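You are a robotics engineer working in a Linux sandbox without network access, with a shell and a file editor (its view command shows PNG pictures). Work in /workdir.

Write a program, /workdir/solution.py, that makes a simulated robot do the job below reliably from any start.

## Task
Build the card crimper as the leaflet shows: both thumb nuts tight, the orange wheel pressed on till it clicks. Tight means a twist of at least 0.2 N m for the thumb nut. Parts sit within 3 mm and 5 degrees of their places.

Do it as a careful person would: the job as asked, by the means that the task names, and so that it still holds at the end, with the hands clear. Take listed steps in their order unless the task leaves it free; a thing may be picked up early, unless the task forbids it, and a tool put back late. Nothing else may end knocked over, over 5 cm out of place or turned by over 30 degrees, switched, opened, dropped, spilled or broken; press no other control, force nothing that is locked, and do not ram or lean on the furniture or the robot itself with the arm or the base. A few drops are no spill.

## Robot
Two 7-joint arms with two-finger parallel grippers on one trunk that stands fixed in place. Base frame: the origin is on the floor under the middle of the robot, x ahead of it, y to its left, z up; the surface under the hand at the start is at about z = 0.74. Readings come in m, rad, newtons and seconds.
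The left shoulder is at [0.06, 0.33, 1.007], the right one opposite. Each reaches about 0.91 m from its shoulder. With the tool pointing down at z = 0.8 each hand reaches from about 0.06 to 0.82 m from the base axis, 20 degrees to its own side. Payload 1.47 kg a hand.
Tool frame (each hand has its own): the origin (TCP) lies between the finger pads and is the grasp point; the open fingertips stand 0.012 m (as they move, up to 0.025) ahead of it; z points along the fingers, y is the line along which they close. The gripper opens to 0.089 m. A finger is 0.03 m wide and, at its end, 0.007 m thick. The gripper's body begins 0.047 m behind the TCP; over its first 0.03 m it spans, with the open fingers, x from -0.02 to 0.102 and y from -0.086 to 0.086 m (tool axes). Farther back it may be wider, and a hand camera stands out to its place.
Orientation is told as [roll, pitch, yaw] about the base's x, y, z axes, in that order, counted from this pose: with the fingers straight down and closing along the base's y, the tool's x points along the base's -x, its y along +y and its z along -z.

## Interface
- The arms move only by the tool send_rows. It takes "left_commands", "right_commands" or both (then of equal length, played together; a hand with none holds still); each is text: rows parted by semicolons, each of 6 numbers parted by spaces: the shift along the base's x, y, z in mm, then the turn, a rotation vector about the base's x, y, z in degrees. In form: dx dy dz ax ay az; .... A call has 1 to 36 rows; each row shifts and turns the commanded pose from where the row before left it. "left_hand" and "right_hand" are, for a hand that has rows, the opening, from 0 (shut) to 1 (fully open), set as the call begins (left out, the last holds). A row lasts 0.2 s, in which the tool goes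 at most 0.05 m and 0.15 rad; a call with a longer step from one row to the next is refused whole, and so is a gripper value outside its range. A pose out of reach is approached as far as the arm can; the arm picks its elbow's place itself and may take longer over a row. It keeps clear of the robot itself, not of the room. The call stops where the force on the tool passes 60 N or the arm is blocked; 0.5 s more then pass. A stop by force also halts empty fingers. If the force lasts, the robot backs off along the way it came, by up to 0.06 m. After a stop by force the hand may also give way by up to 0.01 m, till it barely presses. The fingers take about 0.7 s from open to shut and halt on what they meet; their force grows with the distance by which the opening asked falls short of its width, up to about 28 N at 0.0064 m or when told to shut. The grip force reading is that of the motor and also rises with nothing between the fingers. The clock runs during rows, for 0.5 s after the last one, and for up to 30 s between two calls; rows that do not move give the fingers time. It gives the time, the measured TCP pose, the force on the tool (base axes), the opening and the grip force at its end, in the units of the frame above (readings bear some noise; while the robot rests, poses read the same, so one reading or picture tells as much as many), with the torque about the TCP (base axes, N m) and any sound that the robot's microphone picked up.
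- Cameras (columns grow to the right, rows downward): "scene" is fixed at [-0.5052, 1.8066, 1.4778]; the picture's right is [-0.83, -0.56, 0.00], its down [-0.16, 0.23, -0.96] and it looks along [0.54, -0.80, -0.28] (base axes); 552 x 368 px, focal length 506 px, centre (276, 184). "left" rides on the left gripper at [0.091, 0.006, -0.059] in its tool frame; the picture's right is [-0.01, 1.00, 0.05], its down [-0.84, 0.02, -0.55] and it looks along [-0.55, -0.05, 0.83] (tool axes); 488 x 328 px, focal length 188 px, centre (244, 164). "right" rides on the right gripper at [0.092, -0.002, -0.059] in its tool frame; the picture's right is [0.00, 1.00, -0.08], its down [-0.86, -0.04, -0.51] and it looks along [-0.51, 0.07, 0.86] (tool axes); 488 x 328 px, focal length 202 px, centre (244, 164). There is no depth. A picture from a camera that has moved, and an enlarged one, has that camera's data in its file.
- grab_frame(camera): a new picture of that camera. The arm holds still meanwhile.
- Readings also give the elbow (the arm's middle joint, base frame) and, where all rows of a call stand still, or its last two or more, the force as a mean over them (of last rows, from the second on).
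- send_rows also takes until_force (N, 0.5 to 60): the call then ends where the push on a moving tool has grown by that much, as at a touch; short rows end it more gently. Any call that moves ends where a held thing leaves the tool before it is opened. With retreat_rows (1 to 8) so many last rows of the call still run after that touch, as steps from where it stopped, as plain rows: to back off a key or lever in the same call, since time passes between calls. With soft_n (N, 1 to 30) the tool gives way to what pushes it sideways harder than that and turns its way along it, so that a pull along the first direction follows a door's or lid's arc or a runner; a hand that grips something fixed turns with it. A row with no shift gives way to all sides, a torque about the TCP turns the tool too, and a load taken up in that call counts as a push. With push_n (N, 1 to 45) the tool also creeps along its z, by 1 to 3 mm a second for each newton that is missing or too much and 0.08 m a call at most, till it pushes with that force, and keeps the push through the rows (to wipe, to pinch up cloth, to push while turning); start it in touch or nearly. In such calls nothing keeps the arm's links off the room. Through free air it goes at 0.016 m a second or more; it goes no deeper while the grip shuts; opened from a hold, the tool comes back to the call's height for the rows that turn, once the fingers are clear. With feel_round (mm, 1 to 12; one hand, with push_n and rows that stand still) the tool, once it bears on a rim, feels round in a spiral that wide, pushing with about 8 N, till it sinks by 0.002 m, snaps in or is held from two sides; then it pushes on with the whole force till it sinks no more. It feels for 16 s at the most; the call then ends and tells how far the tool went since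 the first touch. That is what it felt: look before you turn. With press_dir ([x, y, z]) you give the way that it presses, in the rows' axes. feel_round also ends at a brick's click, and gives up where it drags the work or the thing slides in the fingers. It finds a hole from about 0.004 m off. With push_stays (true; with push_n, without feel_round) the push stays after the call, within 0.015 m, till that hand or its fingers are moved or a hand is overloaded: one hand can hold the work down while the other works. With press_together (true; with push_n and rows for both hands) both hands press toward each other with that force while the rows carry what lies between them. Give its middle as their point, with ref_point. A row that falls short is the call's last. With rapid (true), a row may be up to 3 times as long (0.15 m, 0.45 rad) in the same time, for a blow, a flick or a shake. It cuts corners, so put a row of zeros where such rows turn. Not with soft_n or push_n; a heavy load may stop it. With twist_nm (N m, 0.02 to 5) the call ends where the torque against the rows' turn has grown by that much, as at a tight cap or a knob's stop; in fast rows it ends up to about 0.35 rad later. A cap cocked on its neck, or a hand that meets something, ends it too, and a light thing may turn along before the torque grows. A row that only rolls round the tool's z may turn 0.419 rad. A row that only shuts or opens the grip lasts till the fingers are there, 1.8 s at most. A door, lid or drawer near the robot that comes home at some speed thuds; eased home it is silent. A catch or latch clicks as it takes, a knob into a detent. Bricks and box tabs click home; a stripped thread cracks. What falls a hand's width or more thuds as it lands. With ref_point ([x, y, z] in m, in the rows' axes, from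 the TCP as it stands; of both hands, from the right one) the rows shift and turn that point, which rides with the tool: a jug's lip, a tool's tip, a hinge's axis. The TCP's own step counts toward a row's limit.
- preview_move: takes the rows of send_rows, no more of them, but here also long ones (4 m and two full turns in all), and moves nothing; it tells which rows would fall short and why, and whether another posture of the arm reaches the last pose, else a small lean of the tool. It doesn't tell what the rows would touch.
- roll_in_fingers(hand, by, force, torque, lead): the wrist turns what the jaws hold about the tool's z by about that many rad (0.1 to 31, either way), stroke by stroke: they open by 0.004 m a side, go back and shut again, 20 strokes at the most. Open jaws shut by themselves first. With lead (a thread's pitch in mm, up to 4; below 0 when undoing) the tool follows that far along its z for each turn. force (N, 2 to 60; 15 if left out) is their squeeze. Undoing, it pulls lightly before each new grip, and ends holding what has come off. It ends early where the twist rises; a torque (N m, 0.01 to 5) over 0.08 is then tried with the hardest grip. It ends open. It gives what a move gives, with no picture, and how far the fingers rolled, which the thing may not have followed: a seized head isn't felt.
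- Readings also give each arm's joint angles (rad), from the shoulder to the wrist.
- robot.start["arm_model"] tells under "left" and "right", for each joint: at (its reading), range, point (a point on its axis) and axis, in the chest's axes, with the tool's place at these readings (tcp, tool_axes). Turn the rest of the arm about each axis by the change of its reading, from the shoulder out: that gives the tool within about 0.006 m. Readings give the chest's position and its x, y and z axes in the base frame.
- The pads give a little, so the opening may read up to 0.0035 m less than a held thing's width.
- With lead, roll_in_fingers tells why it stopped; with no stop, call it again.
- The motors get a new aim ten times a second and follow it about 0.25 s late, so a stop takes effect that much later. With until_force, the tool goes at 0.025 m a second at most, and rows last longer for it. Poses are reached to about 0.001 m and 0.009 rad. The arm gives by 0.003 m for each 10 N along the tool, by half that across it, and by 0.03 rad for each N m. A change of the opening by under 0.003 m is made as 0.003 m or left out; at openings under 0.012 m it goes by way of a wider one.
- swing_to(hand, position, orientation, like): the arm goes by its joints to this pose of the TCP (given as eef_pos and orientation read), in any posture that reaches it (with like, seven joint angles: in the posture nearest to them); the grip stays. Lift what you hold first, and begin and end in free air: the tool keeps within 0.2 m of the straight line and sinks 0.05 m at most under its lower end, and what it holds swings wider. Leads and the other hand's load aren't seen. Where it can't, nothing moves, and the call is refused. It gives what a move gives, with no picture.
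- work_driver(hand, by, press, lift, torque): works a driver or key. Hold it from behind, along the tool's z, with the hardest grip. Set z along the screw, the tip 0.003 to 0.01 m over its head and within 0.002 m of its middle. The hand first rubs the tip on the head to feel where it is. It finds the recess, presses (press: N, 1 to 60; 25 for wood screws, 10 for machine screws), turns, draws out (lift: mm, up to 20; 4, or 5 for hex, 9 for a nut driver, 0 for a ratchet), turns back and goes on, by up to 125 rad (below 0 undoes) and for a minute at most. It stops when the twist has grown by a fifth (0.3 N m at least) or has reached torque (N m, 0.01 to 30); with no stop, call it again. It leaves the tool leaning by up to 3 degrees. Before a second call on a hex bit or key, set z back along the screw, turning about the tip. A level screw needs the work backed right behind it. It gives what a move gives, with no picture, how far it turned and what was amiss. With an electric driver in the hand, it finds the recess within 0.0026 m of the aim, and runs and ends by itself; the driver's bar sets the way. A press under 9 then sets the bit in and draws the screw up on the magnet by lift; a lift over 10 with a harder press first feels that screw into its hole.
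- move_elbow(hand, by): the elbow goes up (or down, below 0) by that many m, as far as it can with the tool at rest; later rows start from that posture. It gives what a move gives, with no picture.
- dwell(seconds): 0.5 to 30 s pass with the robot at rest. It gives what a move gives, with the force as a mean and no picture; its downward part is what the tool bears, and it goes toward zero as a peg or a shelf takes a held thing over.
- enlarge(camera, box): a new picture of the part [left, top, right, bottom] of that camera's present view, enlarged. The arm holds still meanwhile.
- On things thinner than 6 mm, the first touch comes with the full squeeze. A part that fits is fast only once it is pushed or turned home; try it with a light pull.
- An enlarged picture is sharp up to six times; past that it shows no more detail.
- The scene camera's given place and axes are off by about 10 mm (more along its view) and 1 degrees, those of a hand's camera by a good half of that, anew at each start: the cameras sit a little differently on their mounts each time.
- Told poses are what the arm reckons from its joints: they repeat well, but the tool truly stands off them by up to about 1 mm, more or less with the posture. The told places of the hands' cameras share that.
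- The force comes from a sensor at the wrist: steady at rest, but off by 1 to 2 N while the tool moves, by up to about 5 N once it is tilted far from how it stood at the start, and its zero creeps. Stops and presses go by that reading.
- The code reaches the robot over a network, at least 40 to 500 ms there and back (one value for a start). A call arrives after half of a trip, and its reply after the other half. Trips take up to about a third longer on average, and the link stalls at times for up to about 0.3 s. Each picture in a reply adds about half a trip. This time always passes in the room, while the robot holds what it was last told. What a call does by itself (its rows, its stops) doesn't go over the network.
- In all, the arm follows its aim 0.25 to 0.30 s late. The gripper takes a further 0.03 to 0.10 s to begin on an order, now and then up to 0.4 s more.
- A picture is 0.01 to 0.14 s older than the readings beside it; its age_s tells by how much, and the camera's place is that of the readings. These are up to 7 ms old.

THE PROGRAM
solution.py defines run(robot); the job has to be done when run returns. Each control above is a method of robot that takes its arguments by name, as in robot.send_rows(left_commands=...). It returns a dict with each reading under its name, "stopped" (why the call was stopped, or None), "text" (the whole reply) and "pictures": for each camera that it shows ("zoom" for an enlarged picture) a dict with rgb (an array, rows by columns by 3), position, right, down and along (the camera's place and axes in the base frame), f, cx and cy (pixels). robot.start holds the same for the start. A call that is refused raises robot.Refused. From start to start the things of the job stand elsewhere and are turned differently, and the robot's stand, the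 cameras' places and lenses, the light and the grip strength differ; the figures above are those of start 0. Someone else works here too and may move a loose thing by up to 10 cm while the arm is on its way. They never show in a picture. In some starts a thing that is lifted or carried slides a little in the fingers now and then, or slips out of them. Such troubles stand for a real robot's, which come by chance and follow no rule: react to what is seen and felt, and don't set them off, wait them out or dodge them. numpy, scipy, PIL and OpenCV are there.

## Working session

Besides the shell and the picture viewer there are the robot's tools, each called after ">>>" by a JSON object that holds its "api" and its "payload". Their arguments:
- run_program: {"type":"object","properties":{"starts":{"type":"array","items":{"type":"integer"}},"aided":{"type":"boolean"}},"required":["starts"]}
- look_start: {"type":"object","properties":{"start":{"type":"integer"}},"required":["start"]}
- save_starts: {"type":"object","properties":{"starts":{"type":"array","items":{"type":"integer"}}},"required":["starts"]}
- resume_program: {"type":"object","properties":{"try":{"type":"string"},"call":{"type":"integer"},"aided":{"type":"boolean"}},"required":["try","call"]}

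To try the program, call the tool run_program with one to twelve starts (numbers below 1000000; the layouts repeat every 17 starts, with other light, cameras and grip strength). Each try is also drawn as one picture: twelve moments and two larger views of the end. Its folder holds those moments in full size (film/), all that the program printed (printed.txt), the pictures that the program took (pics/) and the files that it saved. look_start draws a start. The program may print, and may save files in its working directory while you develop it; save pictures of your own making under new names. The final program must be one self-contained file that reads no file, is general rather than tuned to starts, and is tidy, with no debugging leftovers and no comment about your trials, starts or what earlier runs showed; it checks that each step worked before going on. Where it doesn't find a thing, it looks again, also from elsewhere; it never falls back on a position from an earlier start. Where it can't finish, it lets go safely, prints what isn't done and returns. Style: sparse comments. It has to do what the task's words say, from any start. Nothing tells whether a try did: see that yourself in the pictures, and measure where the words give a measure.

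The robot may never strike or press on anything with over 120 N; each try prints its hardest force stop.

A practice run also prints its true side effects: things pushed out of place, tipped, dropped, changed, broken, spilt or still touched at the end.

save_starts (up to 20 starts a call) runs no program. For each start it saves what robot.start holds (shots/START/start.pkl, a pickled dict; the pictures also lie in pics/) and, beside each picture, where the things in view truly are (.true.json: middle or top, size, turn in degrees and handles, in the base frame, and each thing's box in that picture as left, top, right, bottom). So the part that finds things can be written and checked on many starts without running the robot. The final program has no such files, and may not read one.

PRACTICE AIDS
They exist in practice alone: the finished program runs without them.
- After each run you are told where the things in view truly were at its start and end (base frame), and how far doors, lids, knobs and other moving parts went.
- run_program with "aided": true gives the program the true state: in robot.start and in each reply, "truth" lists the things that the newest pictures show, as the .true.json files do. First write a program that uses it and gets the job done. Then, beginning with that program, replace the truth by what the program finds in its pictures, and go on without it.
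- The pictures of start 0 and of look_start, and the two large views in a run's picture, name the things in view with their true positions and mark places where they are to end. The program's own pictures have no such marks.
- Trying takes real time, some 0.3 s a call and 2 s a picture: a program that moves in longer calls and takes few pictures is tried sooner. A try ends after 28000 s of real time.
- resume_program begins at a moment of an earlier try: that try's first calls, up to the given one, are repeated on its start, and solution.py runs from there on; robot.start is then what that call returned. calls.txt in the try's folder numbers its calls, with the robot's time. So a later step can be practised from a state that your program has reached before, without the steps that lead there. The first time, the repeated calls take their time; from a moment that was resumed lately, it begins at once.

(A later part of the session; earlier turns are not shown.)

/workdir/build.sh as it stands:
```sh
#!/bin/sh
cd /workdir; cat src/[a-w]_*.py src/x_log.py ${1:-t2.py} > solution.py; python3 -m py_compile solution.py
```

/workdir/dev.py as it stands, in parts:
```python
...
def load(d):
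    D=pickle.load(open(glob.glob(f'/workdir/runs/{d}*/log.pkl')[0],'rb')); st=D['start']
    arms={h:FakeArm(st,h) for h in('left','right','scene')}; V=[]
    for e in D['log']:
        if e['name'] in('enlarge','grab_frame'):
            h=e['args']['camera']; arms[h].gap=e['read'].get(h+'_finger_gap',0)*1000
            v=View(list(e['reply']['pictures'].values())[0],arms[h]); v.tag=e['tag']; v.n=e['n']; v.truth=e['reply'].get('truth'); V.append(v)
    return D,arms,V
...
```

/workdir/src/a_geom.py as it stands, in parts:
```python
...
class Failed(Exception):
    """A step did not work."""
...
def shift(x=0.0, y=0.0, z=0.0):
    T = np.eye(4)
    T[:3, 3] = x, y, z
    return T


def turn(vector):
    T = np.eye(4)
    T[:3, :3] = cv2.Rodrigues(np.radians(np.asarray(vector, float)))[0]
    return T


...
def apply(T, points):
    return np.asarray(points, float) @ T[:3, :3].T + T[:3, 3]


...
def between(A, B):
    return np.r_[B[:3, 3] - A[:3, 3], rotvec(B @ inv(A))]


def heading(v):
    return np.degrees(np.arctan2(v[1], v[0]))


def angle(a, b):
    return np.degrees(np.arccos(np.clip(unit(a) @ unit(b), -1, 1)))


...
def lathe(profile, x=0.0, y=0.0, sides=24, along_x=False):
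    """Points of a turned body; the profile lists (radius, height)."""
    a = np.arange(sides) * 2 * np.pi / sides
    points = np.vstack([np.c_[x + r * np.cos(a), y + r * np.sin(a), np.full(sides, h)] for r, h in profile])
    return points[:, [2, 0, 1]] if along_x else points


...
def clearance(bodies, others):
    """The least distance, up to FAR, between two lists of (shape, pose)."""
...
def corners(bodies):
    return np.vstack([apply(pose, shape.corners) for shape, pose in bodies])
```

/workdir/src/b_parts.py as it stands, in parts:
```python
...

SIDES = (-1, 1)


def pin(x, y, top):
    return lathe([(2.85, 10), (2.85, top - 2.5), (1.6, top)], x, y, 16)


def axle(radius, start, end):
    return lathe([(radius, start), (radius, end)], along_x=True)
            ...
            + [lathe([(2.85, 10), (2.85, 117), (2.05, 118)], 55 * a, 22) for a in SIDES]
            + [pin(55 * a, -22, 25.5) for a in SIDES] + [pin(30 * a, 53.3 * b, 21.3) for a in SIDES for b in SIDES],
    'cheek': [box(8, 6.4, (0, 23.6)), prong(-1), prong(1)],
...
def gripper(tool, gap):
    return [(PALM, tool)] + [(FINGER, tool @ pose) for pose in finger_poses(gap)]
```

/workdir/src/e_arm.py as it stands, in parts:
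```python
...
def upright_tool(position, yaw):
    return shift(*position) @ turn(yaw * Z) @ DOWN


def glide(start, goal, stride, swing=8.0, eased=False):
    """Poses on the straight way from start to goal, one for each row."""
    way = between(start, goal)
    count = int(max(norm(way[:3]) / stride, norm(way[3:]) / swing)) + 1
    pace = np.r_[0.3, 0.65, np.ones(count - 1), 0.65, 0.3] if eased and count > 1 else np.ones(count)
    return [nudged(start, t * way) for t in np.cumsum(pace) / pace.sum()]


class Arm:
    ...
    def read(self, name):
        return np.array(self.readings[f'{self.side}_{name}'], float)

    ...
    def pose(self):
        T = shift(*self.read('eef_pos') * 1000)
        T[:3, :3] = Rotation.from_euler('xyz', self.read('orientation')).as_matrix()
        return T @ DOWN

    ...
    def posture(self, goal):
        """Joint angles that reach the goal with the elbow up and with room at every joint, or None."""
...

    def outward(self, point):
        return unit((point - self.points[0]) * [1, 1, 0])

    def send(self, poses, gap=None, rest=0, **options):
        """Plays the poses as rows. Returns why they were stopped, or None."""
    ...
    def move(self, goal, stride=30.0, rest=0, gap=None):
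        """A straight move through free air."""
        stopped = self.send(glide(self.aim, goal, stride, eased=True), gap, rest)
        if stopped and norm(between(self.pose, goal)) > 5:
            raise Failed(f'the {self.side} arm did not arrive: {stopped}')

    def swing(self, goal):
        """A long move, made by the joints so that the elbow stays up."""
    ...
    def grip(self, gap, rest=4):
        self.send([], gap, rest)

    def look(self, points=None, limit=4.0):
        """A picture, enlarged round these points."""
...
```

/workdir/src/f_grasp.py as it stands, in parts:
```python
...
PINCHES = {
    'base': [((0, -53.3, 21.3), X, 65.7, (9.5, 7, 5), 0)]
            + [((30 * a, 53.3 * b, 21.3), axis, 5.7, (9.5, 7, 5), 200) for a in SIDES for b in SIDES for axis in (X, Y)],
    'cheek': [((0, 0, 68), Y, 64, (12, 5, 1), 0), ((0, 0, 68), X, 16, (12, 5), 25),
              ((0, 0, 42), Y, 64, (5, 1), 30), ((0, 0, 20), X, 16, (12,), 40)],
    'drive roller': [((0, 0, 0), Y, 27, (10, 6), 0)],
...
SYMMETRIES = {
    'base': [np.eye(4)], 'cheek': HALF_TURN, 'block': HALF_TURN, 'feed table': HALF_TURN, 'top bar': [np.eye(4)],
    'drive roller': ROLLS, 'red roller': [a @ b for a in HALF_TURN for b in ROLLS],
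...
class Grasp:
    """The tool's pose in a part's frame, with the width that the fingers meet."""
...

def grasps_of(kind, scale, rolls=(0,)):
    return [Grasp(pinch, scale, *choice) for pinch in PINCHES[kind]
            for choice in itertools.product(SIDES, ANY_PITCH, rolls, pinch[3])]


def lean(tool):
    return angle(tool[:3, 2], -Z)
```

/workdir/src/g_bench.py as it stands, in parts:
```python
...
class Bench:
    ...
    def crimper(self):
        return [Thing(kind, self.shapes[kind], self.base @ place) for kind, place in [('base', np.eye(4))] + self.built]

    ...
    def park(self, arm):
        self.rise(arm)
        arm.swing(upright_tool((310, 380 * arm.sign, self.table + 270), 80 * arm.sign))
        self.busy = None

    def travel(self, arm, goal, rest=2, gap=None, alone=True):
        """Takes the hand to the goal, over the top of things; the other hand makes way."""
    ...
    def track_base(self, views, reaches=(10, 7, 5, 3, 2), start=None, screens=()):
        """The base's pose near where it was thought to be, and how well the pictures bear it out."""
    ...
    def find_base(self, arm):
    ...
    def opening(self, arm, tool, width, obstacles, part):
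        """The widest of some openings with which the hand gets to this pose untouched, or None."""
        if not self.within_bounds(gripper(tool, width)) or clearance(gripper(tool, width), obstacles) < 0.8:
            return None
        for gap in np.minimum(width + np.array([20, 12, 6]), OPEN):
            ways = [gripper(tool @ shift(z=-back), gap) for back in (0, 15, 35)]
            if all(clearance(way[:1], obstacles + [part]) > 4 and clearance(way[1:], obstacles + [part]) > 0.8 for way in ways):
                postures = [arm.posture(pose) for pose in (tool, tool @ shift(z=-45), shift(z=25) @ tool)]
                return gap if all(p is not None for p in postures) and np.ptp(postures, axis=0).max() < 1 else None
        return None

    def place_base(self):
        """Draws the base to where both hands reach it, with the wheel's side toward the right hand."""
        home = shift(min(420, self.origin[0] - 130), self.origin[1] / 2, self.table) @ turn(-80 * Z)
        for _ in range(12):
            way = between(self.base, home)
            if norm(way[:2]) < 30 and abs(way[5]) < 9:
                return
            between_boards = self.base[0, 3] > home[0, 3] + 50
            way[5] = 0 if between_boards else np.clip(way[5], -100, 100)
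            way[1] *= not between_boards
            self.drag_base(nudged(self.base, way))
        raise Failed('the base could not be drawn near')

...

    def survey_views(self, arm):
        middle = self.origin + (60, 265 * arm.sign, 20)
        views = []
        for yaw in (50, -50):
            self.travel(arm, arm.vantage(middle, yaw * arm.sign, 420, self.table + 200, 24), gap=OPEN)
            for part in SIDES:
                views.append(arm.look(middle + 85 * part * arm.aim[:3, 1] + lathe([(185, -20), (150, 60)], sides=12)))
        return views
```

>>> {"api": "run_program", "payload": {"starts": [0,8]}}

```text
start 0: the program ran to its end; ended at 395 s after 229 calls; force stops 2, the hardest at 60 N; side effects: none; picture: runs/012_start0/film.png
truly, at the start (base frame, m): crimper base middle [0.645, 0.112, 0.802], turned 105.0 degrees; slotted cheek middle [0.677, 0.424, 0.794], turned -118.0 degrees; bearing block middle [0.727, -0.254, 0.762], turned 95.0 degrees; feed table middle [0.674, 0.224, 0.764], turned -165.0 degrees; slotted cheek middle [0.692, 0.341, 0.794], turned 52.0 degrees; bearing block middle [0.595, -0.071, 0.762], turned 3.0 degrees; feed table middle [0.599, 0.379, 0.771], turned 100.0 degrees; long drive roller middle [0.755, -0.161, 0.771], turned 10.0 degrees; red roller middle [0.687, -0.165, 0.771], turned -170.0 degrees; top bar middle [0.536, 0.337, 0.766], turned 128.0 degrees; thumb nut middle [0.566, -0.112, 0.759], turned 96.0 degrees; thumb nut middle [0.579, -0.265, 0.759], turned 4.0 degrees; hand wheel middle [0.603, -0.199, 0.763], turned 60.0 degrees; peg board middle [0.612, 0.354, 0.751], turned -84.0 degrees; roller board middle [0.667, -0.168, 0.756], turned -80.0 degrees
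truly, at the end (base frame, m): crimper base middle [0.419, 0.05, 0.802], turned -85.0 degrees; slotted cheek middle [0.677, 0.424, 0.794], turned -118.0 degrees; bearing block middle [0.727, -0.254, 0.762], turned 95.0 degrees; feed table middle [0.631, 0.215, 0.763], turned 163.0 degrees; slotted cheek middle [0.692, 0.341, 0.794], turned 52.0 degrees; bearing block middle [0.595, -0.071, 0.762], turned 3.0 degrees; feed table middle [0.599, 0.379, 0.771], turned 100.0 degrees; long drive roller middle [0.755, -0.161, 0.771], turned 10.0 degrees; red roller middle [0.687, -0.165, 0.771], turned -170.0 degrees; top bar middle [0.536, 0.337, 0.766], turned 128.0 degrees; thumb nut middle [0.566, -0.112, 0.759], turned 96.0 degrees; thumb nut middle [0.579, -0.265, 0.759], turned 4.0 degrees; hand wheel middle [0.603, -0.199, 0.763], turned 60.0 degrees; roller board middle [0.667, -0.168, 0.756], turned -80.0 degrees; green tea towel middle [0.666, -0.406, 0.76], its own corners [[0.559, -0.46, 0.751], [0.626, -0.369, 0.741], [0.738, -0.374, 0.741], [0.737, -0.532, 0.741]], 31% lying open; peg board middle [0.612, 0.354, 0.751], turned -84.0 degrees
.15 0.14 0.2  0.11]
   [181] swing_to stops so far: 2, the hardest at 60 N
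   [182] send_rows stops so far: 2, the hardest at 60 N
   [184] swing_to stops so far: 2, the hardest at 60 N
   [185] send_rows stops so far: 2, the hardest at 60 N
find_base [420.99  11.39 741.04] -98.2930351644627 [0.56 0.2  0.81 0.22]
drag left 0.0 0.0 88.9 [-0.99 44.63  0.    0.    0.   18.29]
   [187] swing_to stops so far: 2, the hardest at 60 N
   [188] send_rows stops so far: 2, the hardest at 60 N
  track [ 0.91 -0.12  0.    0.    0.   -0.17] 0.7116497385875898
   [190] send_rows stops so far: 2, the hardest at 60 N
   [191] send_rows stops so far: 2, the hardest at 60 N
   [192] send_rows stops so far: 2, the hardest at 60 N
  gap 69.3 68.96961328222392
   [193] send_rows stops so far: 2, the hardest at 60 N
   [194] send_rows stops so far: 2, the hardest at 60 N
   [195] send_rows stops so far: 2, the hardest at 60 N
   [196] send_rows stops so far: 2, the hardest at 60 N
   [197] swing_to stops so far: 2, the hardest at 60 N
   [198] send_rows stops so far: 2, the hardest at 60 N
find_base [421.86  40.5  741.04] -93.53848637631654 [0.84 0.2  0.6  0.23]
drag left 0.0 0.0 88.9 [-1.86 15.52  0.    0.    0.   13.54]
   [200] swing_to stops so far: 2, the hardest at 60 N
   [201] send_rows stops so far: 2, the hardest at 60 N
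  track [ 0.66 -0.05  0.    0.    0.   -0.23] 0.7037529231410781
   [203] send_rows stops so far: 2, the hardest at 60 N
   [204] send_rows stops so far: 2, the hardest at 60 N
   [205] send_rows stops so far: 2, the hardest at 60 N
  gap 69.3 68.96961328222392
   [206] send_rows stops so far: 2, the hardest at 60 N
   [207] send_rows stops so far: 2, the hardest at 60 N
   [208] send_rows stops so far: 2, the hardest at 60 N
   [209] send_rows stops so far: 2, the hardest at 60 N
   [210] swing_to stops so far: 2, the hardest at 60 N
   [211] send_rows stops so far: 2, the hardest at 60 N
find_base [419.19  50.06 741.04] -85.39227849087732 [0.82 0.2  0.59 0.24]
   [213] swing_to stops so far: 2, the hardest at 60 N
   [214] send_rows stops so far: 2, the hardest at 60 N
   [217] swing_to stops so far: 2, the hardest at 60 N
   [218] send_rows stops so far: 2, the hardest at 60 N
   [221] swing_to stops so far: 2, the hardest at 60 N
   [222] swing_to stops so far: 2, the hardest at 60 N
   [223] send_rows stops so far: 2, the hardest at 60 N
   [226] swing_to stops so far: 2, the hardest at 60 N
   [227] send_rows stops so far: 2, the hardest at 60 N

start 8: the program crashed; ended at 360 s after 255 calls; force stops 1, the hardest at 60 N; side effects: none; picture: runs/012_start8/film.png
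truly, at the start (base frame, m): crimper base middle [0.691, -0.097, 0.795], turned -178.0 degrees; slotted cheek middle [0.722, 0.279, 0.787], turned -152.0 degrees; bearing block middle [0.684, -0.232, 0.746], turned 154.0 degrees; feed table middle [0.614, 0.145, 0.766], turned -142.0 degrees; slotted cheek middle [0.711, 0.199, 0.787], turned 118.0 degrees; bearing block middle [0.754, -0.47, 0.748], turned -20.0 degrees; feed table middle [0.609, 0.261, 0.766], turned -110.0 degrees; long drive roller middle [0.829, -0.321, 0.765], turned 20.0 degrees; red roller middle [0.765, -0.336, 0.765], turned -160.0 degrees; top bar middle [0.537, 0.239, 0.761], turned 71.0 degrees; thumb nut middle [0.634, -0.285, 0.754], turned -75.0 degrees; thumb nut middle [0.648, -0.355, 0.754], turned -125.0 degrees; hand wheel middle [0.704, -0.421, 0.758], turned -106.0 degrees; roller board middle [0.747, -0.343, 0.752], turned -70.0 degrees; crimper leaflet middle [0.985, -0.15, 0.869], turned -84.0 degrees; green tea towel middle [0.752, -0.594, 0.756], its own corners [[0.646, -0.65, 0.747], [0.711, -0.557, 0.737], [0.823, -0.56, 0.737], [0.827, -0.718, 0.738]], 31% lying open
truly, at the end (base frame, m): crimper base middle [0.419, -0.068, 0.795], turned -105.0 degrees; slotted cheek middle [0.722, 0.279, 0.787], turned -152.0 degrees; bearing block middle [0.684, -0.232, 0.746], turned 154.0 degrees; feed table middle [0.614, 0.145, 0.766], turned -142.0 degrees; slotted cheek middle [0.711, 0.199, 0.787], turned 118.0 degrees; bearing block middle [0.754, -0.47, 0.748], turned -20.0 degrees; feed table middle [0.609, 0.261, 0.766], turned -110.0 degrees; long drive roller middle [0.829, -0.321, 0.765], turned 20.0 degrees; red roller middle [0.765, -0.336, 0.765], turned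 -160.0 degrees; top bar middle [0.537, 0.239, 0.761], turned 71.0 degrees; thumb nut middle [0.634, -0.285, 0.754], turned -75.0 degrees; thumb nut middle [0.648, -0.355, 0.754], turned -125.0 degrees; hand wheel middle [0.704, -0.421, 0.758], turned -106.0 degrees; peg board middle [0.643, 0.219, 0.747], turned -98.0 degrees
the hardest at 60 N
   [223] send_rows stops so far: 1, the hardest at 60 N
  gap 65.9 65.93607480526677
   [224] send_rows stops so far: 1, the hardest at 60 N
   [225] send_rows stops so far: 1, the hardest at 60 N
   [226] send_rows stops so far: 1, the hardest at 60 N
   [227] send_rows stops so far: 1, the hardest at 60 N
   [228] swing_to stops so far: 1, the hardest at 60 N
   [229] send_rows stops so far: 1, the hardest at 60 N
find_base [401.12 -49.7  736.8 ] 10.0788637892947 [0.12 0.26 0.16 0.12]
   [231] swing_to stops so far: 1, the hardest at 60 N
   [232] send_rows stops so far: 1, the hardest at 60 N
   [234] swing_to stops so far: 1, the hardest at 60 N
   [235] send_rows stops so far: 1, the hardest at 60 N
find_base [419.37 -68.07 736.8 ] -105.0388327657947 [0.55 0.27 0.81 0.24]
drag right 0.0 0.0 85.93607480526677 [ 0.63 19.05  0.    0.    0.   25.04]
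   [237] swing_to stops so far: 1, the hardest at 60 N
   [238] send_rows stops so far: 1, the hardest at 60 N
  track [1.15 1.   0.   0.   0.   0.09] 0.5765367655696456
   [240] send_rows stops so far: 1, the hardest at 60 N
   [241] send_rows stops so far: 1, the hardest at 60 N
   [242] send_rows stops so far: 1, the hardest at 60 N
  gap 65.9 65.93607480526677
   [243] send_rows stops so far: 1, the hardest at 60 N
   [244] send_rows stops so far: 1, the hardest at 60 N
   [245] send_rows stops so far: 1, the hardest at 60 N
   [246] send_rows stops so far: 1, the hardest at 60 N
   [247] swing_to stops so far: 1, the hardest at 60 N
   [248] send_rows stops so far: 1, the hardest at 60 N
find_base [401.19 -50.33 736.8 ] 10.250254248128288 [0.14 0.25 0.16 0.12]
   [250] swing_to stops so far: 1, the hardest at 60 N
   [251] send_rows stops so far: 1, the hardest at 60 N
   [253] swing_to stops so far: 1, the hardest at 60 N
   [254] send_rows stops so far: 1, the hardest at 60 N
find_base [419.36 -68.4  736.8 ] -104.91293113596353 [0.56 0.19 0.82 0.24]
Traceback (most recent call last):
  File "solution.py", line 933, in run
    b=Bench(robot); b.measure_up(); b.place_base()
                                    ~~~~~~~~~~~~^^
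  File "solution.py", line 872, in place_base
    raise Failed('the base could not be drawn near')
<run_path>.Failed: the base could not be drawn near
```

```bash
cd /workdir && for s in 0 8; do grep -v '\] \(swing_to\|send_rows\) stops so far: ., the hardest at 60 N$' runs/012_start$s/printed.txt | cut -c1-220 | head -34; echo; done
cat > show.py <<'E'
exec(open('/workdir/dev.py').read())
D=pickle.load(open(glob.glob(f'/workdir/runs/{sys.argv[1]}/log.pkl')[0],'rb'))
for e in D['log']:
    if int(sys.argv[2])<=e['n']<=int(sys.argv[3]) and e['name'] not in('enlarge','grab_frame'):
        a=e['args']; h='left' if ('left_commands' in a or a.get('hand')=='left') else 'right'
        r=e['reply']; g=lambda k:np.array(r[h+'_'+k])
        print(e['n'],e['name'][:5],h[0],round(r['t'],1),(g('eef_pos')*1000).round(1),np.degrees(g('orientation')).round(1),'F',g('contact_force'),'M',g('moment'),'gap',round(g('finger_gap')*1000,1),g('grip_force'),(r['stopped'] or '')[:70])
E
```

```text
calib [644.04 112.25 741.01] 104.68467715835389 1.0498084735650466 [0.71 0.81] [array([  2.42,  -2.04, -14.01,  -0.81,  -0.03,  -0.22])]
calib [644.2  112.05 741.04] 104.74674867341221 1.0497658033824036 [0.68 0.82] [array([  2.49,  -2.01, -14.  ,  -0.75,  -0.05,  -0.24]), array([  3.98,   0.1 , -13.41,  -0.24,   0.06,  -0.12])]
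drag left 0.0 0.0 88.9 [-224.2    0.     0.     0.     0.    -0. ]
  track [-0.46  0.02  0.    0.    0.   -0.04] 0.6366159382725453
  gap 69.3 68.96961328222392
   [41] send_rows stopped in row 23 (left hand): the held thing left the tool; the commanded pose is now the measured one
find_base [438.04 118.91 741.04] 104.03567077856292 [0.22 0.2  0.2  0.12]
find_base [444.86  92.03 741.04] 103.96005435370503 [0.21 0.81 0.23 0.57]
drag left 0.0 0.0 88.9 [-24.86 -36.01   0.     0.     0.   100.  ]
  track [-1.09 -0.28  0.    0.    0.    0.25] 0.6566614554637585
  gap 69.3 68.96961328222392
   [60] send_rows stopped in row 15 (left hand): the held thing left the tool; the commanded pose is now the measured one
find_base [429.1   74.48 741.04] 71.42166634316335 [0.09 0.11 0.1  0.12]
find_base [395.26 105.   741.04] 132.74181699052497 [0.32 0.85 0.32 0.62]
drag left 0.0 0.0 88.9 [ 24.74 -48.97   0.     0.     0.   100.  ]
  track [-0.32 -0.09  0.    0.    0.   -0.29] 0.7156604717397178
  gap 69.3 68.96961328222392
   [79] send_rows stopped in row 14 (left hand): the held thing left the tool; the commanded pose is now the measured one
find_base [419.2   82.45 741.04] 75.77830715724717 [0.1  0.15 0.08 0.15]
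find_base [372.84  88.7  741.04] 164.56113527116744 [0.22 0.81 0.21 0.57]
drag left 0.0 0.0 88.9 [ 47.16 -32.67   0.     0.     0.   100.  ]
  track [ 0.14 -0.22  0.    0.    0.   -0.06] 0.7899758391294333
  gap 69.3 68.96961328222392
   [98] send_rows stopped in row 14 (left hand): the held thing left the tool; the commanded pose is now the measured one
find_base [408.89  76.86 741.04] 20.440535457918948 [0.11 0.07 0.13 0.07]
find_base [361.98  58.8  741.04] -163.05417366612767 [0.57 0.21 0.81 0.21]
drag left 0.0 0.0 88.9 [58.02 -2.77  0.    0.    0.   83.05]
  track [-0.3  -0.21  0.    0.    0.    0.1 ] 0.7292532182293993
  gap 69.3 68.96961328222392
   [117] send_rows stopped in row 12 (left hand): the held thing left the tool; the commanded pose is now the measured one
find_base [398.47  61.12 741.04] 45.96817500032475 [0.15 0.11 0.15 0.09]
find_base [367.12  29.09 741.04] -134.63684603041781 [0.62 0.31 0.85 0.3 ]
drag left 0.0 0.0 88.9 [52.88 26.94  0.    0.    0.   54.64]
  track [ 0.26 -0.17  0.    0.    0.    0.3 ] 0.7282731574140914

calib [690.73 -97.95 736.74] -178.12782134822342 1.0031621144175864 [0.84 0.8 ] [array([-5.41, -3.13,  1.57, -0.25, -0.36, -0.13])]
calib [690.78 -98.04 736.8 ] -178.10622476326859 1.003593223824456 [0.8  0.79] [array([-5.39, -3.11,  1.55, -0.23, -0.36, -0.13]), array([-4.22,  5.49,  0.95,  0.13,  0.57,  0.27])]
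drag right 0.0 0.0 85.93607480526677 [-270.78    0.      0.      0.      0.      0.  ]
  track [ 0.46 -0.74  0.    0.    0.    0.  ] 0.5449232687574352
  gap 65.9 65.93607480526677
   [40] send_rows stopped in row 11 (right hand): the held thing left the tool; the commanded pose is now the measured one
find_base [594.2  -91.15 736.8 ] 5.463954560844057 [0.15 0.09 0.2  0.18]
find_base [618.52 -93.31 736.8 ] -138.86130586404116 [0.6  0.31 0.8  0.25]
drag right 0.0 0.0 85.93607480526677 [-198.52    0.      0.      0.      0.     -0.  ]
  track [ 0.85  0.3   0.    0.    0.   -0.01] 0.5510553759400014
  gap 65.9 65.93607480526677
   [59] send_rows stopped in row 8 (right hand): the held thing left the tool; the commanded pose is now the measured one
find_base [546.1  -99.65 736.8 ] 125.78974946293162 [0.18 0.1  0.13 0.19]
find_base [ 567.25 -106.75  736.8 ] -111.88800620072703 [0.55 0.23 0.81 0.26]
drag right 0.0 0.0 85.93607480526677 [-147.25    0.      0.      0.      0.     -0.  ]
  track [ 1.37  0.93  0.    0.    0.   -0.13] 0.5614629078978708
  gap 65.9 65.93607480526677
   [78] send_rows stopped in row 8 (right hand): the held thing left the tool; the commanded pose is now the measured one
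find_base [ 520.82 -101.24  736.8 ] -103.18443080946034 [0.24 0.12 0.13 0.2 ]
find_base [ 538.96 -105.43  736.8 ] -103.36535830564549 [0.57 0.27 0.83 0.25]
drag right 0.0 0.0 85.93607480526677 [-118.96    0.      0.      0.      0.     -0.  ]
  track [1.55 0.76 0.   0.   0.   0.06] 0.5584711187780568
  gap 65.9 65.93607480526677
   [97] send_rows stopped in row 8 (right hand): the held thing left the tool; the commanded pose is now the measured one
find_base [ 499.97 -102.84  736.8 ] -96.59794592582523 [0.33 0.08 0.15 0.22]
find_base [ 510.7 -104.6  736.8] -97.30302577048549 [0.58 0.25 0.84 0.22]
drag right 0.0 0.0 85.93607480526677 [-90.7   0.    0.    0.    0.   -0. ]
  track [0.91 0.83 0.   0.   0.   0.14] 0.568986115923537
  gap 65.9 65.93607480526677
   [116] send_rows stopped in row 8 (right hand): the held thing left the tool; the commanded pose is now the measured one
find_base [ 467.4  -102.32  736.8 ] -90.12266587254496 [0.24 0.08 0.16 0.21]
find_base [ 481.65 -104.58  736.8 ] -92.99738229437125 [0.6  0.26 0.84 0.26]
drag right 0.0 0.0 85.93607480526677 [-61.65   0.     0.     0.     0.    -0.  ]
  track [ 1.2   1.01  0.    0.    0.   -0.1 ] 0.5869081483131443
```

```bash
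cd /workdir && python3 show.py 012_start0 38 43;  python3 show.py 012_start0 57 62; python3 show.py 012_start8 37 42; python3 show.py 012_start8 94 99; python3 show.py 012_start8 240 246; grep -h "force" runs/012*/printed.txt | cut -c1-300
```

```text
38 send_ l 65.7 [698.4 126.7 788.8] [   0.3    0.  -165.2] F [-0.2  0.  -0.3] M [ 0.01 -0.02  0.  ] gap 88.7 0.0 
39 send_ l 68.3 [698.2 126.5 771.7] [   0.3    0.  -165.2] F [-0.1  0.  -0.1] M [ 0.01 -0.01  0.  ] gap 88.7 0.0 
40 send_ l 70.1 [698.2 126.5 772.2] [   0.2    0.  -165.6] F [-0.7  0.2  0.5] M [-0.01 -0.02  0.15] gap 69.3 27.5 
41 send_ l 75.6 [478.1 134.8 777.6] [  -0.3    0.1 -164.8] F [-3.7  9.4 17.7] M [-0.02  0.47  0.03] gap 6.0 20.1 stopped in row 23 (left hand): the held thing left the tool; the comma
42 send_ l 78.6 [478.1 132.2 777.8] [  -0.2    0.  -165.1] F [-0.2  0.1 -0.1] M [-0.01 -0.02  0.  ] gap 88.7 0.0 
43 send_ l 79.6 [475.6 129.6 804.6] [  -0.2    0.  -165.1] F [-0.3 -0.2  0.1] M [ 0.03 -0.05  0.  ] gap 88.7 0.0 
57 send_ l 102.2 [497.7 105.5 788.1] [   0.1    0.3 -166. ] F [-0.5 -0.1  0.1] M [ 0.02 -0.08  0.  ] gap 88.7 0.0 
58 send_ l 104.0 [497.8 105.5 771.1] [   0.1    0.3 -166. ] F [-0.2  0.   0.2] M [ 0.   -0.02  0.01] gap 88.7 0.0 
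59 send_ l 105.9 [497.7 105.3 772. ] [   0.1    0.3 -166. ] F [-0.6 -0.7  1. ] M [0.78 0.15 0.15] gap 69.3 27.9 
60 send_ l 109.9 [458.7 122.4 777.8] [   0.6    0.2 -113. ] F [-1.5  0.  -0.5] M [0.04 0.07 0.04] gap 6.5 27.8 stopped in row 15 (left hand): the held thing left the tool; the comma
61 send_ l 112.1 [460.3 122.4 777.9] [   0.6    0.2 -113.3] F [-0.1  0.1 -0.3] M [-0.01 -0.02 -0.01] gap 88.7 0.2 
62 send_ l 113.9 [460.  122.4 807.9] [   0.6    0.1 -113.3] F [ 0.   0.1 -0.4] M [ 0.   -0.01  0.  ] gap 88.7 0.0 
37 send_ r 47.5 [690.4 -44.1 784.3] [  0.2   0.1 -88.5] F [-0.3  0.   0. ] M [ 0.01 -0.04  0.  ] gap 88.3 0.0 
38 send_ r 49.9 [689.5 -44.9 767.5] [  0.2   0.1 -88.5] F [0.  0.  0.1] M [0.   0.   0.01] gap 88.3 0.0 
39 send_ r 51.6 [689.  -44.5 767.9] [ -0.1   0.1 -88.5] F [-5.  -1.1  2.2] M [ 0.01 -0.36 -0.07] gap 65.9 28.2 
40 send_ r 54.4 [600.5 -45.9 773.3] [  0.8   0.  -88.7] F [-6.5 -0.6  1.2] M [-0.12  0.18  0.03] gap 6.1 27.2 stopped in row 11 (right hand): the held thing left the tool; the comm
41 send_ r 56.8 [602.1 -46.7 774.9] [  1.1   0.3 -88.8] F [-0.3 -0.9  2.7] M [-0.02 -0.11 -0.03] gap 86.4 0.4 
42 send_ r 58.4 [604.1 -46.4 803.4] [  1.8   0.2 -88.8] F [0.  0.1 0.1] M [-0.01 -0.01  0.  ] gap 85.7 0.1 
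94 send_ r 129.0 [488.6 -92.7 783.7] [  0.    0.1 -13.3] F [0.  0.  0.1] M [ 0.01 -0.01 -0.01] gap 85.7 0.0 
95 send_ r 130.6 [488.5 -92.3 767.5] [  0.    0.1 -13.3] F [0.1 0.  0.3] M [0.   0.03 0.01] gap 85.7 0.1 
96 send_ r 132.4 [488.  -92.9 768. ] [ -0.1   0.  -13.3] F [-3.  -1.8  3.7] M [-0.31  0.1  -0.04] gap 65.9 28.0 
97 send_ r 134.7 [427.6 -93.  772.5] [  0.   -0.8 -13.6] F [-3.3 -0.3  6.5] M [-0.03  0.07 -0.01] gap 0.0 22.7 stopped in row 8 (right hand): the held thing left the tool; the comma
98 send_ r 137.2 [427.8 -93.2 772.4] [  0.1  -0.7 -13.6] F [0.1 0.2 0.2] M [-0.03  0.03  0.  ] gap 86.1 0.0 
99 send_ r 137.9 [428.  -92.7 800.9] [  0.1  -0.8 -13.6] F [-0.2 -0.5 -0.4] M [ 0.07 -0.03  0.01] gap 86.1 0.0 
240 send_ r 338.6 [369.7 -54.1 783.1] [  0.3   0.2 -15.3] F [0.4 0.1 0.7] M [-0.01  0.04  0.  ] gap 86.4 0.1 
241 send_ r 340.2 [369.  -53.4 766.9] [  0.3   0.2 -15.2] F [0.1 0.2 0.4] M [-0.03  0.02  0.  ] gap 86.4 0.1 
242 send_ r 342.0 [369.3 -53.9 768.2] [  0.2   0.  -14.9] F [0.3 0.2 0.9] M [ 0.21 -0.02  0.09] gap 65.9 27.4 
243 send_ r 344.8 [367.  -53.9 769.7] [ 0.5  0.  10.8] F [-0.5  6.6  3.7] M [-0.14  0.06  0.3 ] gap 60.0 23.3 
244 send_ r 347.0 [366.7 -53.8 769.7] [ 0.4  0.  11. ] F [0.  0.  0.2] M [0.01 0.   0.  ] gap 85.7 0.0 
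245 send_ r 348.6 [367.3 -58.3 797.9] [ 0.3  0.2 10.2] F [0.1 0.1 0.2] M [ 0.    0.02 -0.01] gap 85.7 0.0 
246 send_ r 350.6 [367.7 -58.7 895.1] [ 0.3  0.2 10.1] F [0.2 0.2 0.4] M [-0.03  0.03 -0.01] gap 85.7 0.1 
   [154] send_rows stops so far: 1, the hardest at 60 N | stopped in row 1 (left hand): the force on the tool passed its limit at 60 N (the readings are from after the stop); the commanded pose is now the measured one
   [174] send_rows stops so far: 2, the hardest at 60 N | stopped in row 12 (left hand): the force on the tool passed its limit at 60 N (the readings are from after the stop); the commanded pose is now the measured one
   [148] send_rows stops so far: 1, the hardest at 60 N | stopped in row 10 (right hand): the force on the tool passed its limit at 60 N (the readings are from after the stop); the commanded pose is now the measured one
```

```bash
cd /workdir && cat > src/x_log.py <<'E'
import pickle, time, sys, builtins, traceback
np.set_printoptions(precision=2, suppress=True, linewidth=200)
_out=open('log.txt','w')
def print(*a):
    builtins.print(*[round(float(x),2) if isinstance(x,(float,np.floating)) else x for x in a],file=_out,flush=True)
class Logged:
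    def __init__(s, robot, verbose=False):
        s.r=robot; s.start=robot.start; s.Refused=robot.Refused; s.n=0; s.log=[]; s.tag=''; s.last=dict(robot.start); s.verbose=verbose; s.state=None; s.states={}
    def __getattr__(s, name):
        def f(**a):
            r=getattr(s.r,name)(**a); s.n+=1
            s.last.update({k:v for k,v in r.items() if k!='pictures'})
            s.log.append(dict(n=s.n,name=name,args=a,tag=s.tag,reply=r,read={k:v for k,v in s.last.items() if k not in('pictures','text','arm_model')}))
            extra=[l.replace('; the commanded pose is now the measured one','').replace(' (the readings are from after the stop)','') for l in r['text'].split('\n') if not l.startswith(('left_','right_','chest','t:','taken','stops so far','truth')) and 'joints allow' not in l and 'times; it has' not in l]
            if s.verbose and name not in('enlarge','grab_frame'):
                h='left' if ('left_commands' in a or a.get('hand')=='left') else 'right'; g=lambda k:np.array(r[h+'_'+k])
                extra.insert(0,f"{(g('eef_pos')*1000).round(1)} {np.degrees(g('orientation')).round(1)} F{g('contact_force')} M{g('moment')} gap {g('finger_gap')*1000:.1f}")
            if extra: print(f'   [{s.n}]',' | '.join(extra)[:500])
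            return r
        return f
    def save(s): pickle.dump(dict(start=s.start,log=s.log,state=s.state,states=s.states),open('log.pkl','wb'))
E
python3 - <<'E'
import pickle
D=pickle.load(open('/workdir/runs/012_start8/log.pkl','rb'))
print(D['start'].keys())
E
cat > t3.py <<'E'
def run(robot):
    robot=Logged(robot,True)
    print(robot.start.keys(), robot.start['pictures'].keys())
    def rows(r,n,**k): return robot.send_rows(right_commands='; '.join([r]*n),**k)
    for f in (3,6,9,12,16):
        rows('-1 0 0 0 0 0',5,until_force=f); rows('0 0 0 0 0 0',1)
    rows('0 0 0 0 0 0',4,right_hand=1.0)
    rows('0 0 20 0 0 0',1)
    rows('-45 0 0 0 0 0',1)
    rows('0 0 -14 0 0 0',2)
    for f in (3,3,3,3,3,3,3):
        rows('3 -0.7 0 0 0 0',6,until_force=f)
    rows('8 -2 0 0 0 0',5)
    rows('0 0 0 0 0 0',3)
    builtins.print(open('log.txt').read())
E
./build.sh t3.py
```

```text
dict_keys(['stopped', 'text', 't', 'left_eef_pos', 'left_orientation', 'left_contact_force', 'left_moment', 'left_finger_gap', 'left_grip_force', 'left_joint angles', 'left_elbow', 'right_eef_pos', 'right_orientation', 'right_contact_force', 'right_moment', 'right_finger_gap', 'right_grip_force', 'right_joint angles', 'right_elbow', 'chest position', 'chest axes', 'pictures', 'arm_model'])
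```

>>> {"api": "resume_program", "payload": {"try": "012_start8", "call": 96}}

```text
start 8: the program ran to its end; ended at 160 s after 23 calls; force stops 0; side effects: crimp base is still touched; picture: runs/013_start8/film.png
truly, at the start (base frame, m): crimper base middle [0.691, -0.097, 0.795], turned -178.0 degrees; slotted cheek middle [0.722, 0.279, 0.787], turned -152.0 degrees; bearing block middle [0.684, -0.232, 0.746], turned 154.0 degrees; feed table middle [0.614, 0.145, 0.766], turned -142.0 degrees; slotted cheek middle [0.711, 0.199, 0.787], turned 118.0 degrees; bearing block middle [0.754, -0.47, 0.748], turned -20.0 degrees; feed table middle [0.609, 0.261, 0.766], turned -110.0 degrees; long drive roller middle [0.829, -0.321, 0.765], turned 20.0 degrees; red roller middle [0.765, -0.336, 0.765], turned -160.0 degrees; top bar middle [0.537, 0.239, 0.761], turned 71.0 degrees; thumb nut middle [0.634, -0.285, 0.754], turned -75.0 degrees; thumb nut middle [0.648, -0.355, 0.754], turned -125.0 degrees; hand wheel middle [0.704, -0.421, 0.758], turned -106.0 degrees; roller board middle [0.747, -0.343, 0.752], turned -70.0 degrees; crimper leaflet middle [0.985, -0.15, 0.869], turned -84.0 degrees; green tea towel middle [0.752, -0.594, 0.756], its own corners [[0.646, -0.65, 0.747], [0.711, -0.557, 0.737], [0.823, -0.56, 0.737], [0.827, -0.718, 0.738]], 31% lying open
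truly, at the end (base frame, m): crimper base middle [0.565, -0.113, 0.795], turned -103.0 degrees; slotted cheek middle [0.722, 0.279, 0.787], turned -152.0 degrees; bearing block middle [0.684, -0.232, 0.746], turned 154.0 degrees; feed table middle [0.614, 0.145, 0.766], turned -142.0 degrees; slotted cheek middle [0.711, 0.199, 0.787], turned 118.0 degrees; bearing block middle [0.754, -0.47, 0.748], turned -20.0 degrees; feed table middle [0.609, 0.261, 0.766], turned -110.0 degrees; long drive roller middle [0.829, -0.321, 0.765], turned 20.0 degrees; red roller middle [0.765, -0.336, 0.765], turned -160.0 degrees; top bar middle [0.537, 0.239, 0.761], turned 71.0 degrees; thumb nut middle [0.634, -0.285, 0.754], turned -75.0 degrees; thumb nut middle [0.648, -0.355, 0.754], turned -125.0 degrees; hand wheel middle [0.704, -0.421, 0.758], turned -106.0 degrees; peg board middle [0.643, 0.219, 0.747], turned -98.0 degrees; roller board middle [0.747, -0.343, 0.752], turned -70.0 degrees
6 -1.   0. ] M[ 0.13 -0.09  0.12] gap 65.9
   [10] [476.3 -92.6 768.3] [  0.1  -0.6 -13.6] F[ 6.2 -0.7  0.1] M[-0.06 -0.09 -0.09] gap 65.9
   [11] [476.3 -92.6 768.3] [  0.1  -0.6 -13.7] F[0.1 0.  0.1] M[0.01 0.03 0.01] gap 88.7
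   [12] [472.6 -91.9 787.1] [  0.   -0.2 -13.4] F[ 0.2 -0.1  0.2] M[0.02 0.03 0.01] gap 88.7
   [13] [427.7 -92.1 787.9] [  0.   -0.3 -13.4] F[0.1 0.3 0. ] M[-0.04  0.03  0.  ] gap 88.7
   [14] [427.8 -92.  759.5] [ -0.1  -0.1 -13.4] F[0.  0.1 0.2] M[0.01 0.   0.  ] gap 88.7
   [15] [437.7 -94.8 759.5] [  0.   -0.2 -13.3] F[-0.7 -0.2  0.6] M[0.04 0.01 0.04] gap 88.7 | stopped in row 6 (right hand): the force on the tool changed by as much as was asked; the commanded pose now lies on the row's line, as far along as the tool got
   [16] [437.8 -94.8 759.6] [  0.   -0.2 -13.3] F[-0.7  0.2  0.8] M[0.   0.03 0.05] gap 88.7 | stopped in row 2 (right hand): the force on the tool changed by as much as was asked; the commanded pose now lies on the row's line, as far along as the tool got
   [17] [437.8 -94.8 759.7] [  0.   -0.2 -13.3] F[-1.   0.1  0.7] M[0.02 0.02 0.06] gap 88.7 | stopped in row 2 (right hand): the force on the tool changed by as much as was asked; the commanded pose now lies on the row's line, as far along as the tool got
   [18] [437.8 -94.8 759.8] [  0.   -0.2 -13.3] F[-0.5  0.   0.4] M[0.02 0.04 0.03] gap 88.7 | stopped in row 2 (right hand): the force on the tool changed by as much as was asked; the commanded pose now lies on the row's line, as far along as the tool got
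   [19] [437.9 -94.8 759.8] [  0.   -0.2 -13.3] F[-0.8  0.2  0.7] M[0.01 0.03 0.05] gap 88.7 | stopped in row 2 (right hand): the force on the tool changed by as much as was asked; the commanded pose now lies on the row's line, as far along as the tool got
   [20] [438.  -94.8 760. ] [  0.   -0.2 -13.3] F[-0.8  0.1  0.8] M[0.03 0.03 0.05] gap 88.7 | stopped in row 2 (right hand): the force on the tool changed by as much as was asked; the commanded pose now lies on the row's line, as far along as the tool got
   [21] [438.4 -94.  759. ] [  0.    0.1 -13. ] F[-1.2  0.4  0.7] M[0.   0.05 0.08] gap 88.7 | stopped in row 3 (right hand): the force on the tool changed by as much as was asked; the commanded pose now lies on the row's line, as far along as the tool got
   [22] [ 474.2 -102.5  758.1] [ -0.1   0.5 -12.5] F[-6.6  2.6  1.1] M[-0.03  0.1   0.24] gap 88.7
   [23] [ 474.2 -102.5  758.1] [ -0.2   0.3 -12.5] F[-6.1  2.3  0.6] M[0.04 0.04 0.31] gap 88.7
```

```bash
cd /workdir && head -11 runs/013_start8/log.txt | cut -c1-420; grep -o "crimp base is still" -r runs/*/printed.txt | head -1; python3 - <<'E'
import pickle
D=pickle.load(open('/workdir/runs/013_start8/log.pkl','rb'))
print(D['start'].keys(), D['start']['pictures'].keys())
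E
```

```text
dict_keys(['stopped', 'text', 't', 'left_eef_pos', 'left_orientation', 'left_contact_force', 'left_mean force', 'left_moment', 'left_finger_gap', 'left_grip_force', 'left_joint angles', 'left_elbow', 'right_eef_pos', 'right_orientation', 'right_contact_force', 'right_mean force', 'right_moment', 'right_finger_gap', 'right_grip_force', 'right_joint angles', 'right_elbow', "right joints allow a turn about the tool's z 
   [1] [488.1 -93.  768. ] [ -0.1  -0.1 -13.4] F[ 0. -1.  0.] M[ 0.45 -0.06  0.08] gap 65.9 | stopped in row 4 (right hand): the force on the tool changed by as much as was asked; the commanded pose now lies on the row's line, as far along as the tool got
   [2] [488.1 -93.  768. ] [ -0.1   0.  -13.4] F[-1.5 -2.9  3.1] M[0.12 0.03 0.12] gap 65.9
   [3] [487.7 -92.9 768.1] [ -0.1  -0.3 -13.5] F[ 0.3 -0.4  0.2] M[0.24 0.   0.12] gap 65.9 | stopped in row 5 (right hand): the force on the tool changed by as much as was asked; the commanded pose now lies on the row's line, as far along as the tool got
   [4] [487.7 -92.9 768. ] [  0.   -0.3 -13.5] F[-1.4 -2.9  2.8] M[0.27 0.04 0.19] gap 65.9
   [5] [486.8 -92.7 768.2] [  0.   -0.8 -13.6] F[ 6.8 -1.6  0.3] M[-0.03 -0.04  0.07] gap 65.9
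   [6] [486.5 -92.8 768.3] [  0.   -0.8 -13.6] F[ 6.  -0.6  0.2] M[-0.17 -0.05 -0.1 ] gap 65.9
   [7] [481.7 -92.7 768.4] [  0.1  -0.6 -13.6] F[ 6.8 -0.2  0.3] M[-0.24 -0.03  0.04] gap 65.9
   [8] [481.6 -92.7 768.4] [  0.1  -0.6 -13.7] F[ 6.3 -0.8  0.4] M[ 0.07 -0.06  0.1 ] gap 65.9
   [9] [476.5 -92.6 768.3] [  0.1  -0.6 -13.6] F[ 6.6 -1.   0. ] M[ 0.13 -0.09  0.12] gap 65.9
   [10] [476.3 -92.6 768.3] [  0.1  -0.6 -13.6] F[ 6.2 -0.7  0.1] M[-0.06 -0.09 -0.09] gap 65.9Traceback (most recent call last):
  File "<stdin>", line 2, in <module>
FileNotFoundError: [Errno 2] No such file or directory: '/workdir/runs/013_start8/log.pkl'
```

```bash
cd /workdir && cat > t3.py <<'E'
def run(robot):
    robot=Logged(robot,True)
    def rows(r,n,**k): return robot.send_rows(right_commands='; '.join([r]*n),**k)
    def tr():
        r=robot.grab_frame(camera='right')
        T=r['truth']; T=T['things'] if isinstance(T,dict) else T
        print([(t['centre'],t['yaw']) for t in T if 'base' in t['name']])
    tr()
    rows('-2 0 0 0 0 0',15); tr()
    rows('-4 0 0 0 0 0',8); tr()
    rows('0 0 0 0 0 1.2',25,ref_point=[0.052,-0.012,0]); tr()
    rows('0 0 0 0 0 -2.5',12,ref_point=[0.051,0.015,0]); tr()
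    rows('-7 0 0 0 0 0',5); tr()
    robot.save()
    builtins.print(open('log.txt').read())
E
./build.sh t3.py
```

```text
(no output)
```

>>> {"api": "resume_program", "payload": {"try": "012_start8", "call": 96, "aided": true}}

```text
start 8: the program ran to its end; ended at 149 s after 11 calls; force stops 0; side effects: crimp base is still touched; picture: runs/014_start8/film.png
truly, at the start (base frame, m): crimper base middle [0.691, -0.097, 0.795], turned -178.0 degrees; slotted cheek middle [0.722, 0.279, 0.787], turned -152.0 degrees; bearing block middle [0.684, -0.232, 0.746], turned 154.0 degrees; feed table middle [0.614, 0.145, 0.766], turned -142.0 degrees; slotted cheek middle [0.711, 0.199, 0.787], turned 118.0 degrees; bearing block middle [0.754, -0.47, 0.748], turned -20.0 degrees; feed table middle [0.609, 0.261, 0.766], turned -110.0 degrees; long drive roller middle [0.829, -0.321, 0.765], turned 20.0 degrees; red roller middle [0.765, -0.336, 0.765], turned -160.0 degrees; top bar middle [0.537, 0.239, 0.761], turned 71.0 degrees; thumb nut middle [0.634, -0.285, 0.754], turned -75.0 degrees; thumb nut middle [0.648, -0.355, 0.754], turned -125.0 degrees; hand wheel middle [0.704, -0.421, 0.758], turned -106.0 degrees; roller board middle [0.747, -0.343, 0.752], turned -70.0 degrees; crimper leaflet middle [0.985, -0.15, 0.869], turned -84.0 degrees; green tea towel middle [0.752, -0.594, 0.756], its own corners [[0.646, -0.65, 0.747], [0.711, -0.557, 0.737], [0.823, -0.56, 0.737], [0.827, -0.718, 0.738]], 31% lying open
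truly, at the end (base frame, m): crimper base middle [0.459, -0.11, 0.795], turned -106.0 degrees; slotted cheek middle [0.722, 0.279, 0.787], turned -152.0 degrees; feed table middle [0.614, 0.145, 0.766], turned -142.0 degrees; slotted cheek middle [0.711, 0.199, 0.787], turned 118.0 degrees; feed table middle [0.609, 0.261, 0.766], turned -110.0 degrees; top bar middle [0.537, 0.239, 0.761], turned 71.0 degrees; peg board middle [0.643, 0.219, 0.747], turned -98.0 degrees; roller board middle [0.747, -0.343, 0.752], turned -70.0 degrees
[([0.539, -0.105, 0.795], -103.0)]
   [2] [462.5 -92.4 768.3] [  0.   -0.5 -13.5] F[ 6.5 -1.4  0.2] M[-0.2  -0.04 -0.07] gap 65.9
[([0.516, -0.104, 0.795], -102.0)]
   [4] [430.4 -92.1 768.4] [  0.   -0.5 -13.5] F[ 6.1 -0.8  0.1] M[ 0.1  -0.08 -0.03] gap 65.9
[([0.489, -0.104, 0.795], -101.0)]
   [6] [ 426.8 -114.3  769.1] [ 0.3 -0.2 17. ] F[-2.7  6.7  3.1] M[-0.03  0.08  0.12] gap 62.3
[([0.483, -0.116, 0.795], -92.0)]
   [8] [426.6 -94.6 767.9] [ -0.1   0.1 -12.8] F[-1.1 -5.2  5.3] M[ 0.15 -0.04  0.49] gap 65.9
[([0.479, -0.111, 0.795], -108.0)]
   [10] [395.6 -92.  768.1] [  0.2  -0.3 -13.6] F[6.8 0.1 0.7] M[-0.18 -0.04  0.1 ] gap 65.9
[([0.459, -0.11, 0.795], -106.0)]
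```

```bash
cd /workdir
python3 - <<'E'
p='/workdir/src/g_bench.py'; s=open(p).read()
a=s.index('    def place_base'); b=s.index('    def survey_views')
s=s[:a]+'''    def draw_base_near(self):
        """Pulls the base out from between the boards by one of its pins, to where both hands reach it."""
        for _ in range(5):
            way = self.base[0, 3] - np.clip(self.origin[0] - 200, 380, 460)
            if way < 25:
                return
            arm, pin, tool, gap = self.tow_hold(way)
            self.robot.tag = 'drag'
            self.travel(arm, tool @ shift(z=-45), gap=gap)
            base, quality = self.track_base([arm.look(corners(self.crimper()))])
            print('tow', arm.side, pin, lean(tool), gap, way, between(self.base, base), quality)
            if quality > 0.4:
                tool, self.base = shift(*apply(base, pin) - apply(self.base, pin)) @ tool, base
                arm.move(tool @ shift(z=-16))
                if not arm.send(glide(arm.aim, tool, 5), rest=1, until_force=10):
                    arm.grip(0)
                    arm.send(glide(arm.aim, shift(-way) @ arm.aim, 10, eased=True), rest=1)
                    print('  gap', arm.gap)
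                    self.base = towed(base, pin, tool[0, 3] - arm.pose[0, 3])
                    arm.grip(gap)
                arm.move(arm.aim @ shift(z=-30))
            print('  predicted', self.base[:3, 3], heading(self.base[:3, 0]))
            self.find_base(arm)
        raise Failed('the base could not be drawn near')

    def tow_hold(self, way):
        choices = []
        for pin, arm in itertools.product(np.array(PINS) * self.scale, self.arms):
            slant = angle((self.base[:3, :3] @ pin) * [1, 1, 0], -X)
            pinch = apply(self.base, pin) / self.scale, X, 5.7, (10, 8, 6), slant + 3 * (arm is not self.busy)
            choices += [(grasp.cost + lean(grasp.tool), arm, pin, grasp) for grasp in grasps_at([pinch], self.scale)
                        if lean(grasp.tool) < 25]
        for _, arm, pin, grasp in sorted(choices, key=lambda choice: choice[0]):
            gap = self.opening(arm, grasp.tool, grasp.width, [], self.crimper()[0])
            end = shift(-way) @ grasp.tool
            if gap and arm.can_follow([grasp.tool, end]) and clearance(
                    gripper(end, gap), [(self.shapes['base'], towed(self.base, pin, way))]) > 0.8:
                return arm, pin, grasp.tool, gap
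        raise Failed('no way to take hold of the base')

'''+s[b:]
s=s.replace('''                postures = [arm.posture(pose) for pose in (tool, tool @ shift(z=-45), shift(z=25) @ tool)]
                return gap if all(p is not None for p in postures) and np.ptp(postures, axis=0).max() < 1 else None
''','''                return gap if arm.can_follow([tool @ shift(z=-45), tool, shift(z=25) @ tool]) else None
''')
s=s.replace('''        arm.swing(upright_tool((310, 380 * arm.sign, self.table + 270), 80 * arm.sign))''','''        middle = 0 if self.origin is None else self.origin[1] / 2
        arm.swing(upright_tool((310, middle + 380 * arm.sign, self.table + 270), 180))''')
open(p,'w').write(s)

p='/workdir/src/e_arm.py'; s=open(p).read()
s=s.replace('''    def outward(''','''    def can_follow(self, poses):
        postures = [self.posture(pose) for pose in poses]
        return all(p is not None for p in postures) and abs(np.diff(postures, axis=0)).max() < 1.5

    def outward(''')
open(p,'w').write(s)

p='/workdir/src/f_grasp.py'; s=open(p).read()
a=s.index("    'base': [((0"); b=s.index("    'cheek': [((0")
s=s[:a]+s[b:]
s=s.replace("'base': [np.eye(4)], ","")
s=s.replace('''def grasps_of(kind, scale, rolls=(0,)):
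    return [Grasp(pinch, scale, *choice) for pinch in PINCHES[kind]''','''def grasps_at(pinches, scale, rolls=(0,)):
    return [Grasp(pinch, scale, *choice) for pinch in pinches''')
s+='''def towed(base, pin, way):
    """Where the base ends when this pin is pulled toward the robot: it swivels a little, like a trailer."""
    goal = apply(base, pin) - way * X
    for _ in range(10):
        x, y, _ = base[:3, :3] @ pin
        base = base @ turn(np.degrees(way / 10 * y / (x * x + y * y + 80 ** 2)) * Z)
    return shift(*goal - apply(base, pin)) @ base


'''
open(p,'w').write(s)

p='/workdir/src/b_parts.py'; s=open(p).read()
s=s.replace("SIDES = (-1, 1)\n","SIDES = (-1, 1)\nPINS = [(55 * a, -22, 25.5) for a in SIDES] + [(30 * a, 53.3 * b, 21.3) for a in SIDES for b in SIDES]\n")
s=s.replace("def pin(x, y, top):\n    return lathe([(2.85, 10), (2.85, top - 2.5), (1.6, top)], x, y, 16)\n\n\n","")
s=s.replace("[pin(55 * a, -22, 25.5) for a in SIDES] + [pin(30 * a, 53.3 * b, 21.3) for a in SIDES for b in SIDES]","[lathe([(2.85, 10), (2.85, top - 2.5), (1.6, top)], x, y, 16) for x, y, top in PINS]")
open(p,'w').write(s)
E
./build.sh
```

```text
(no output)
```

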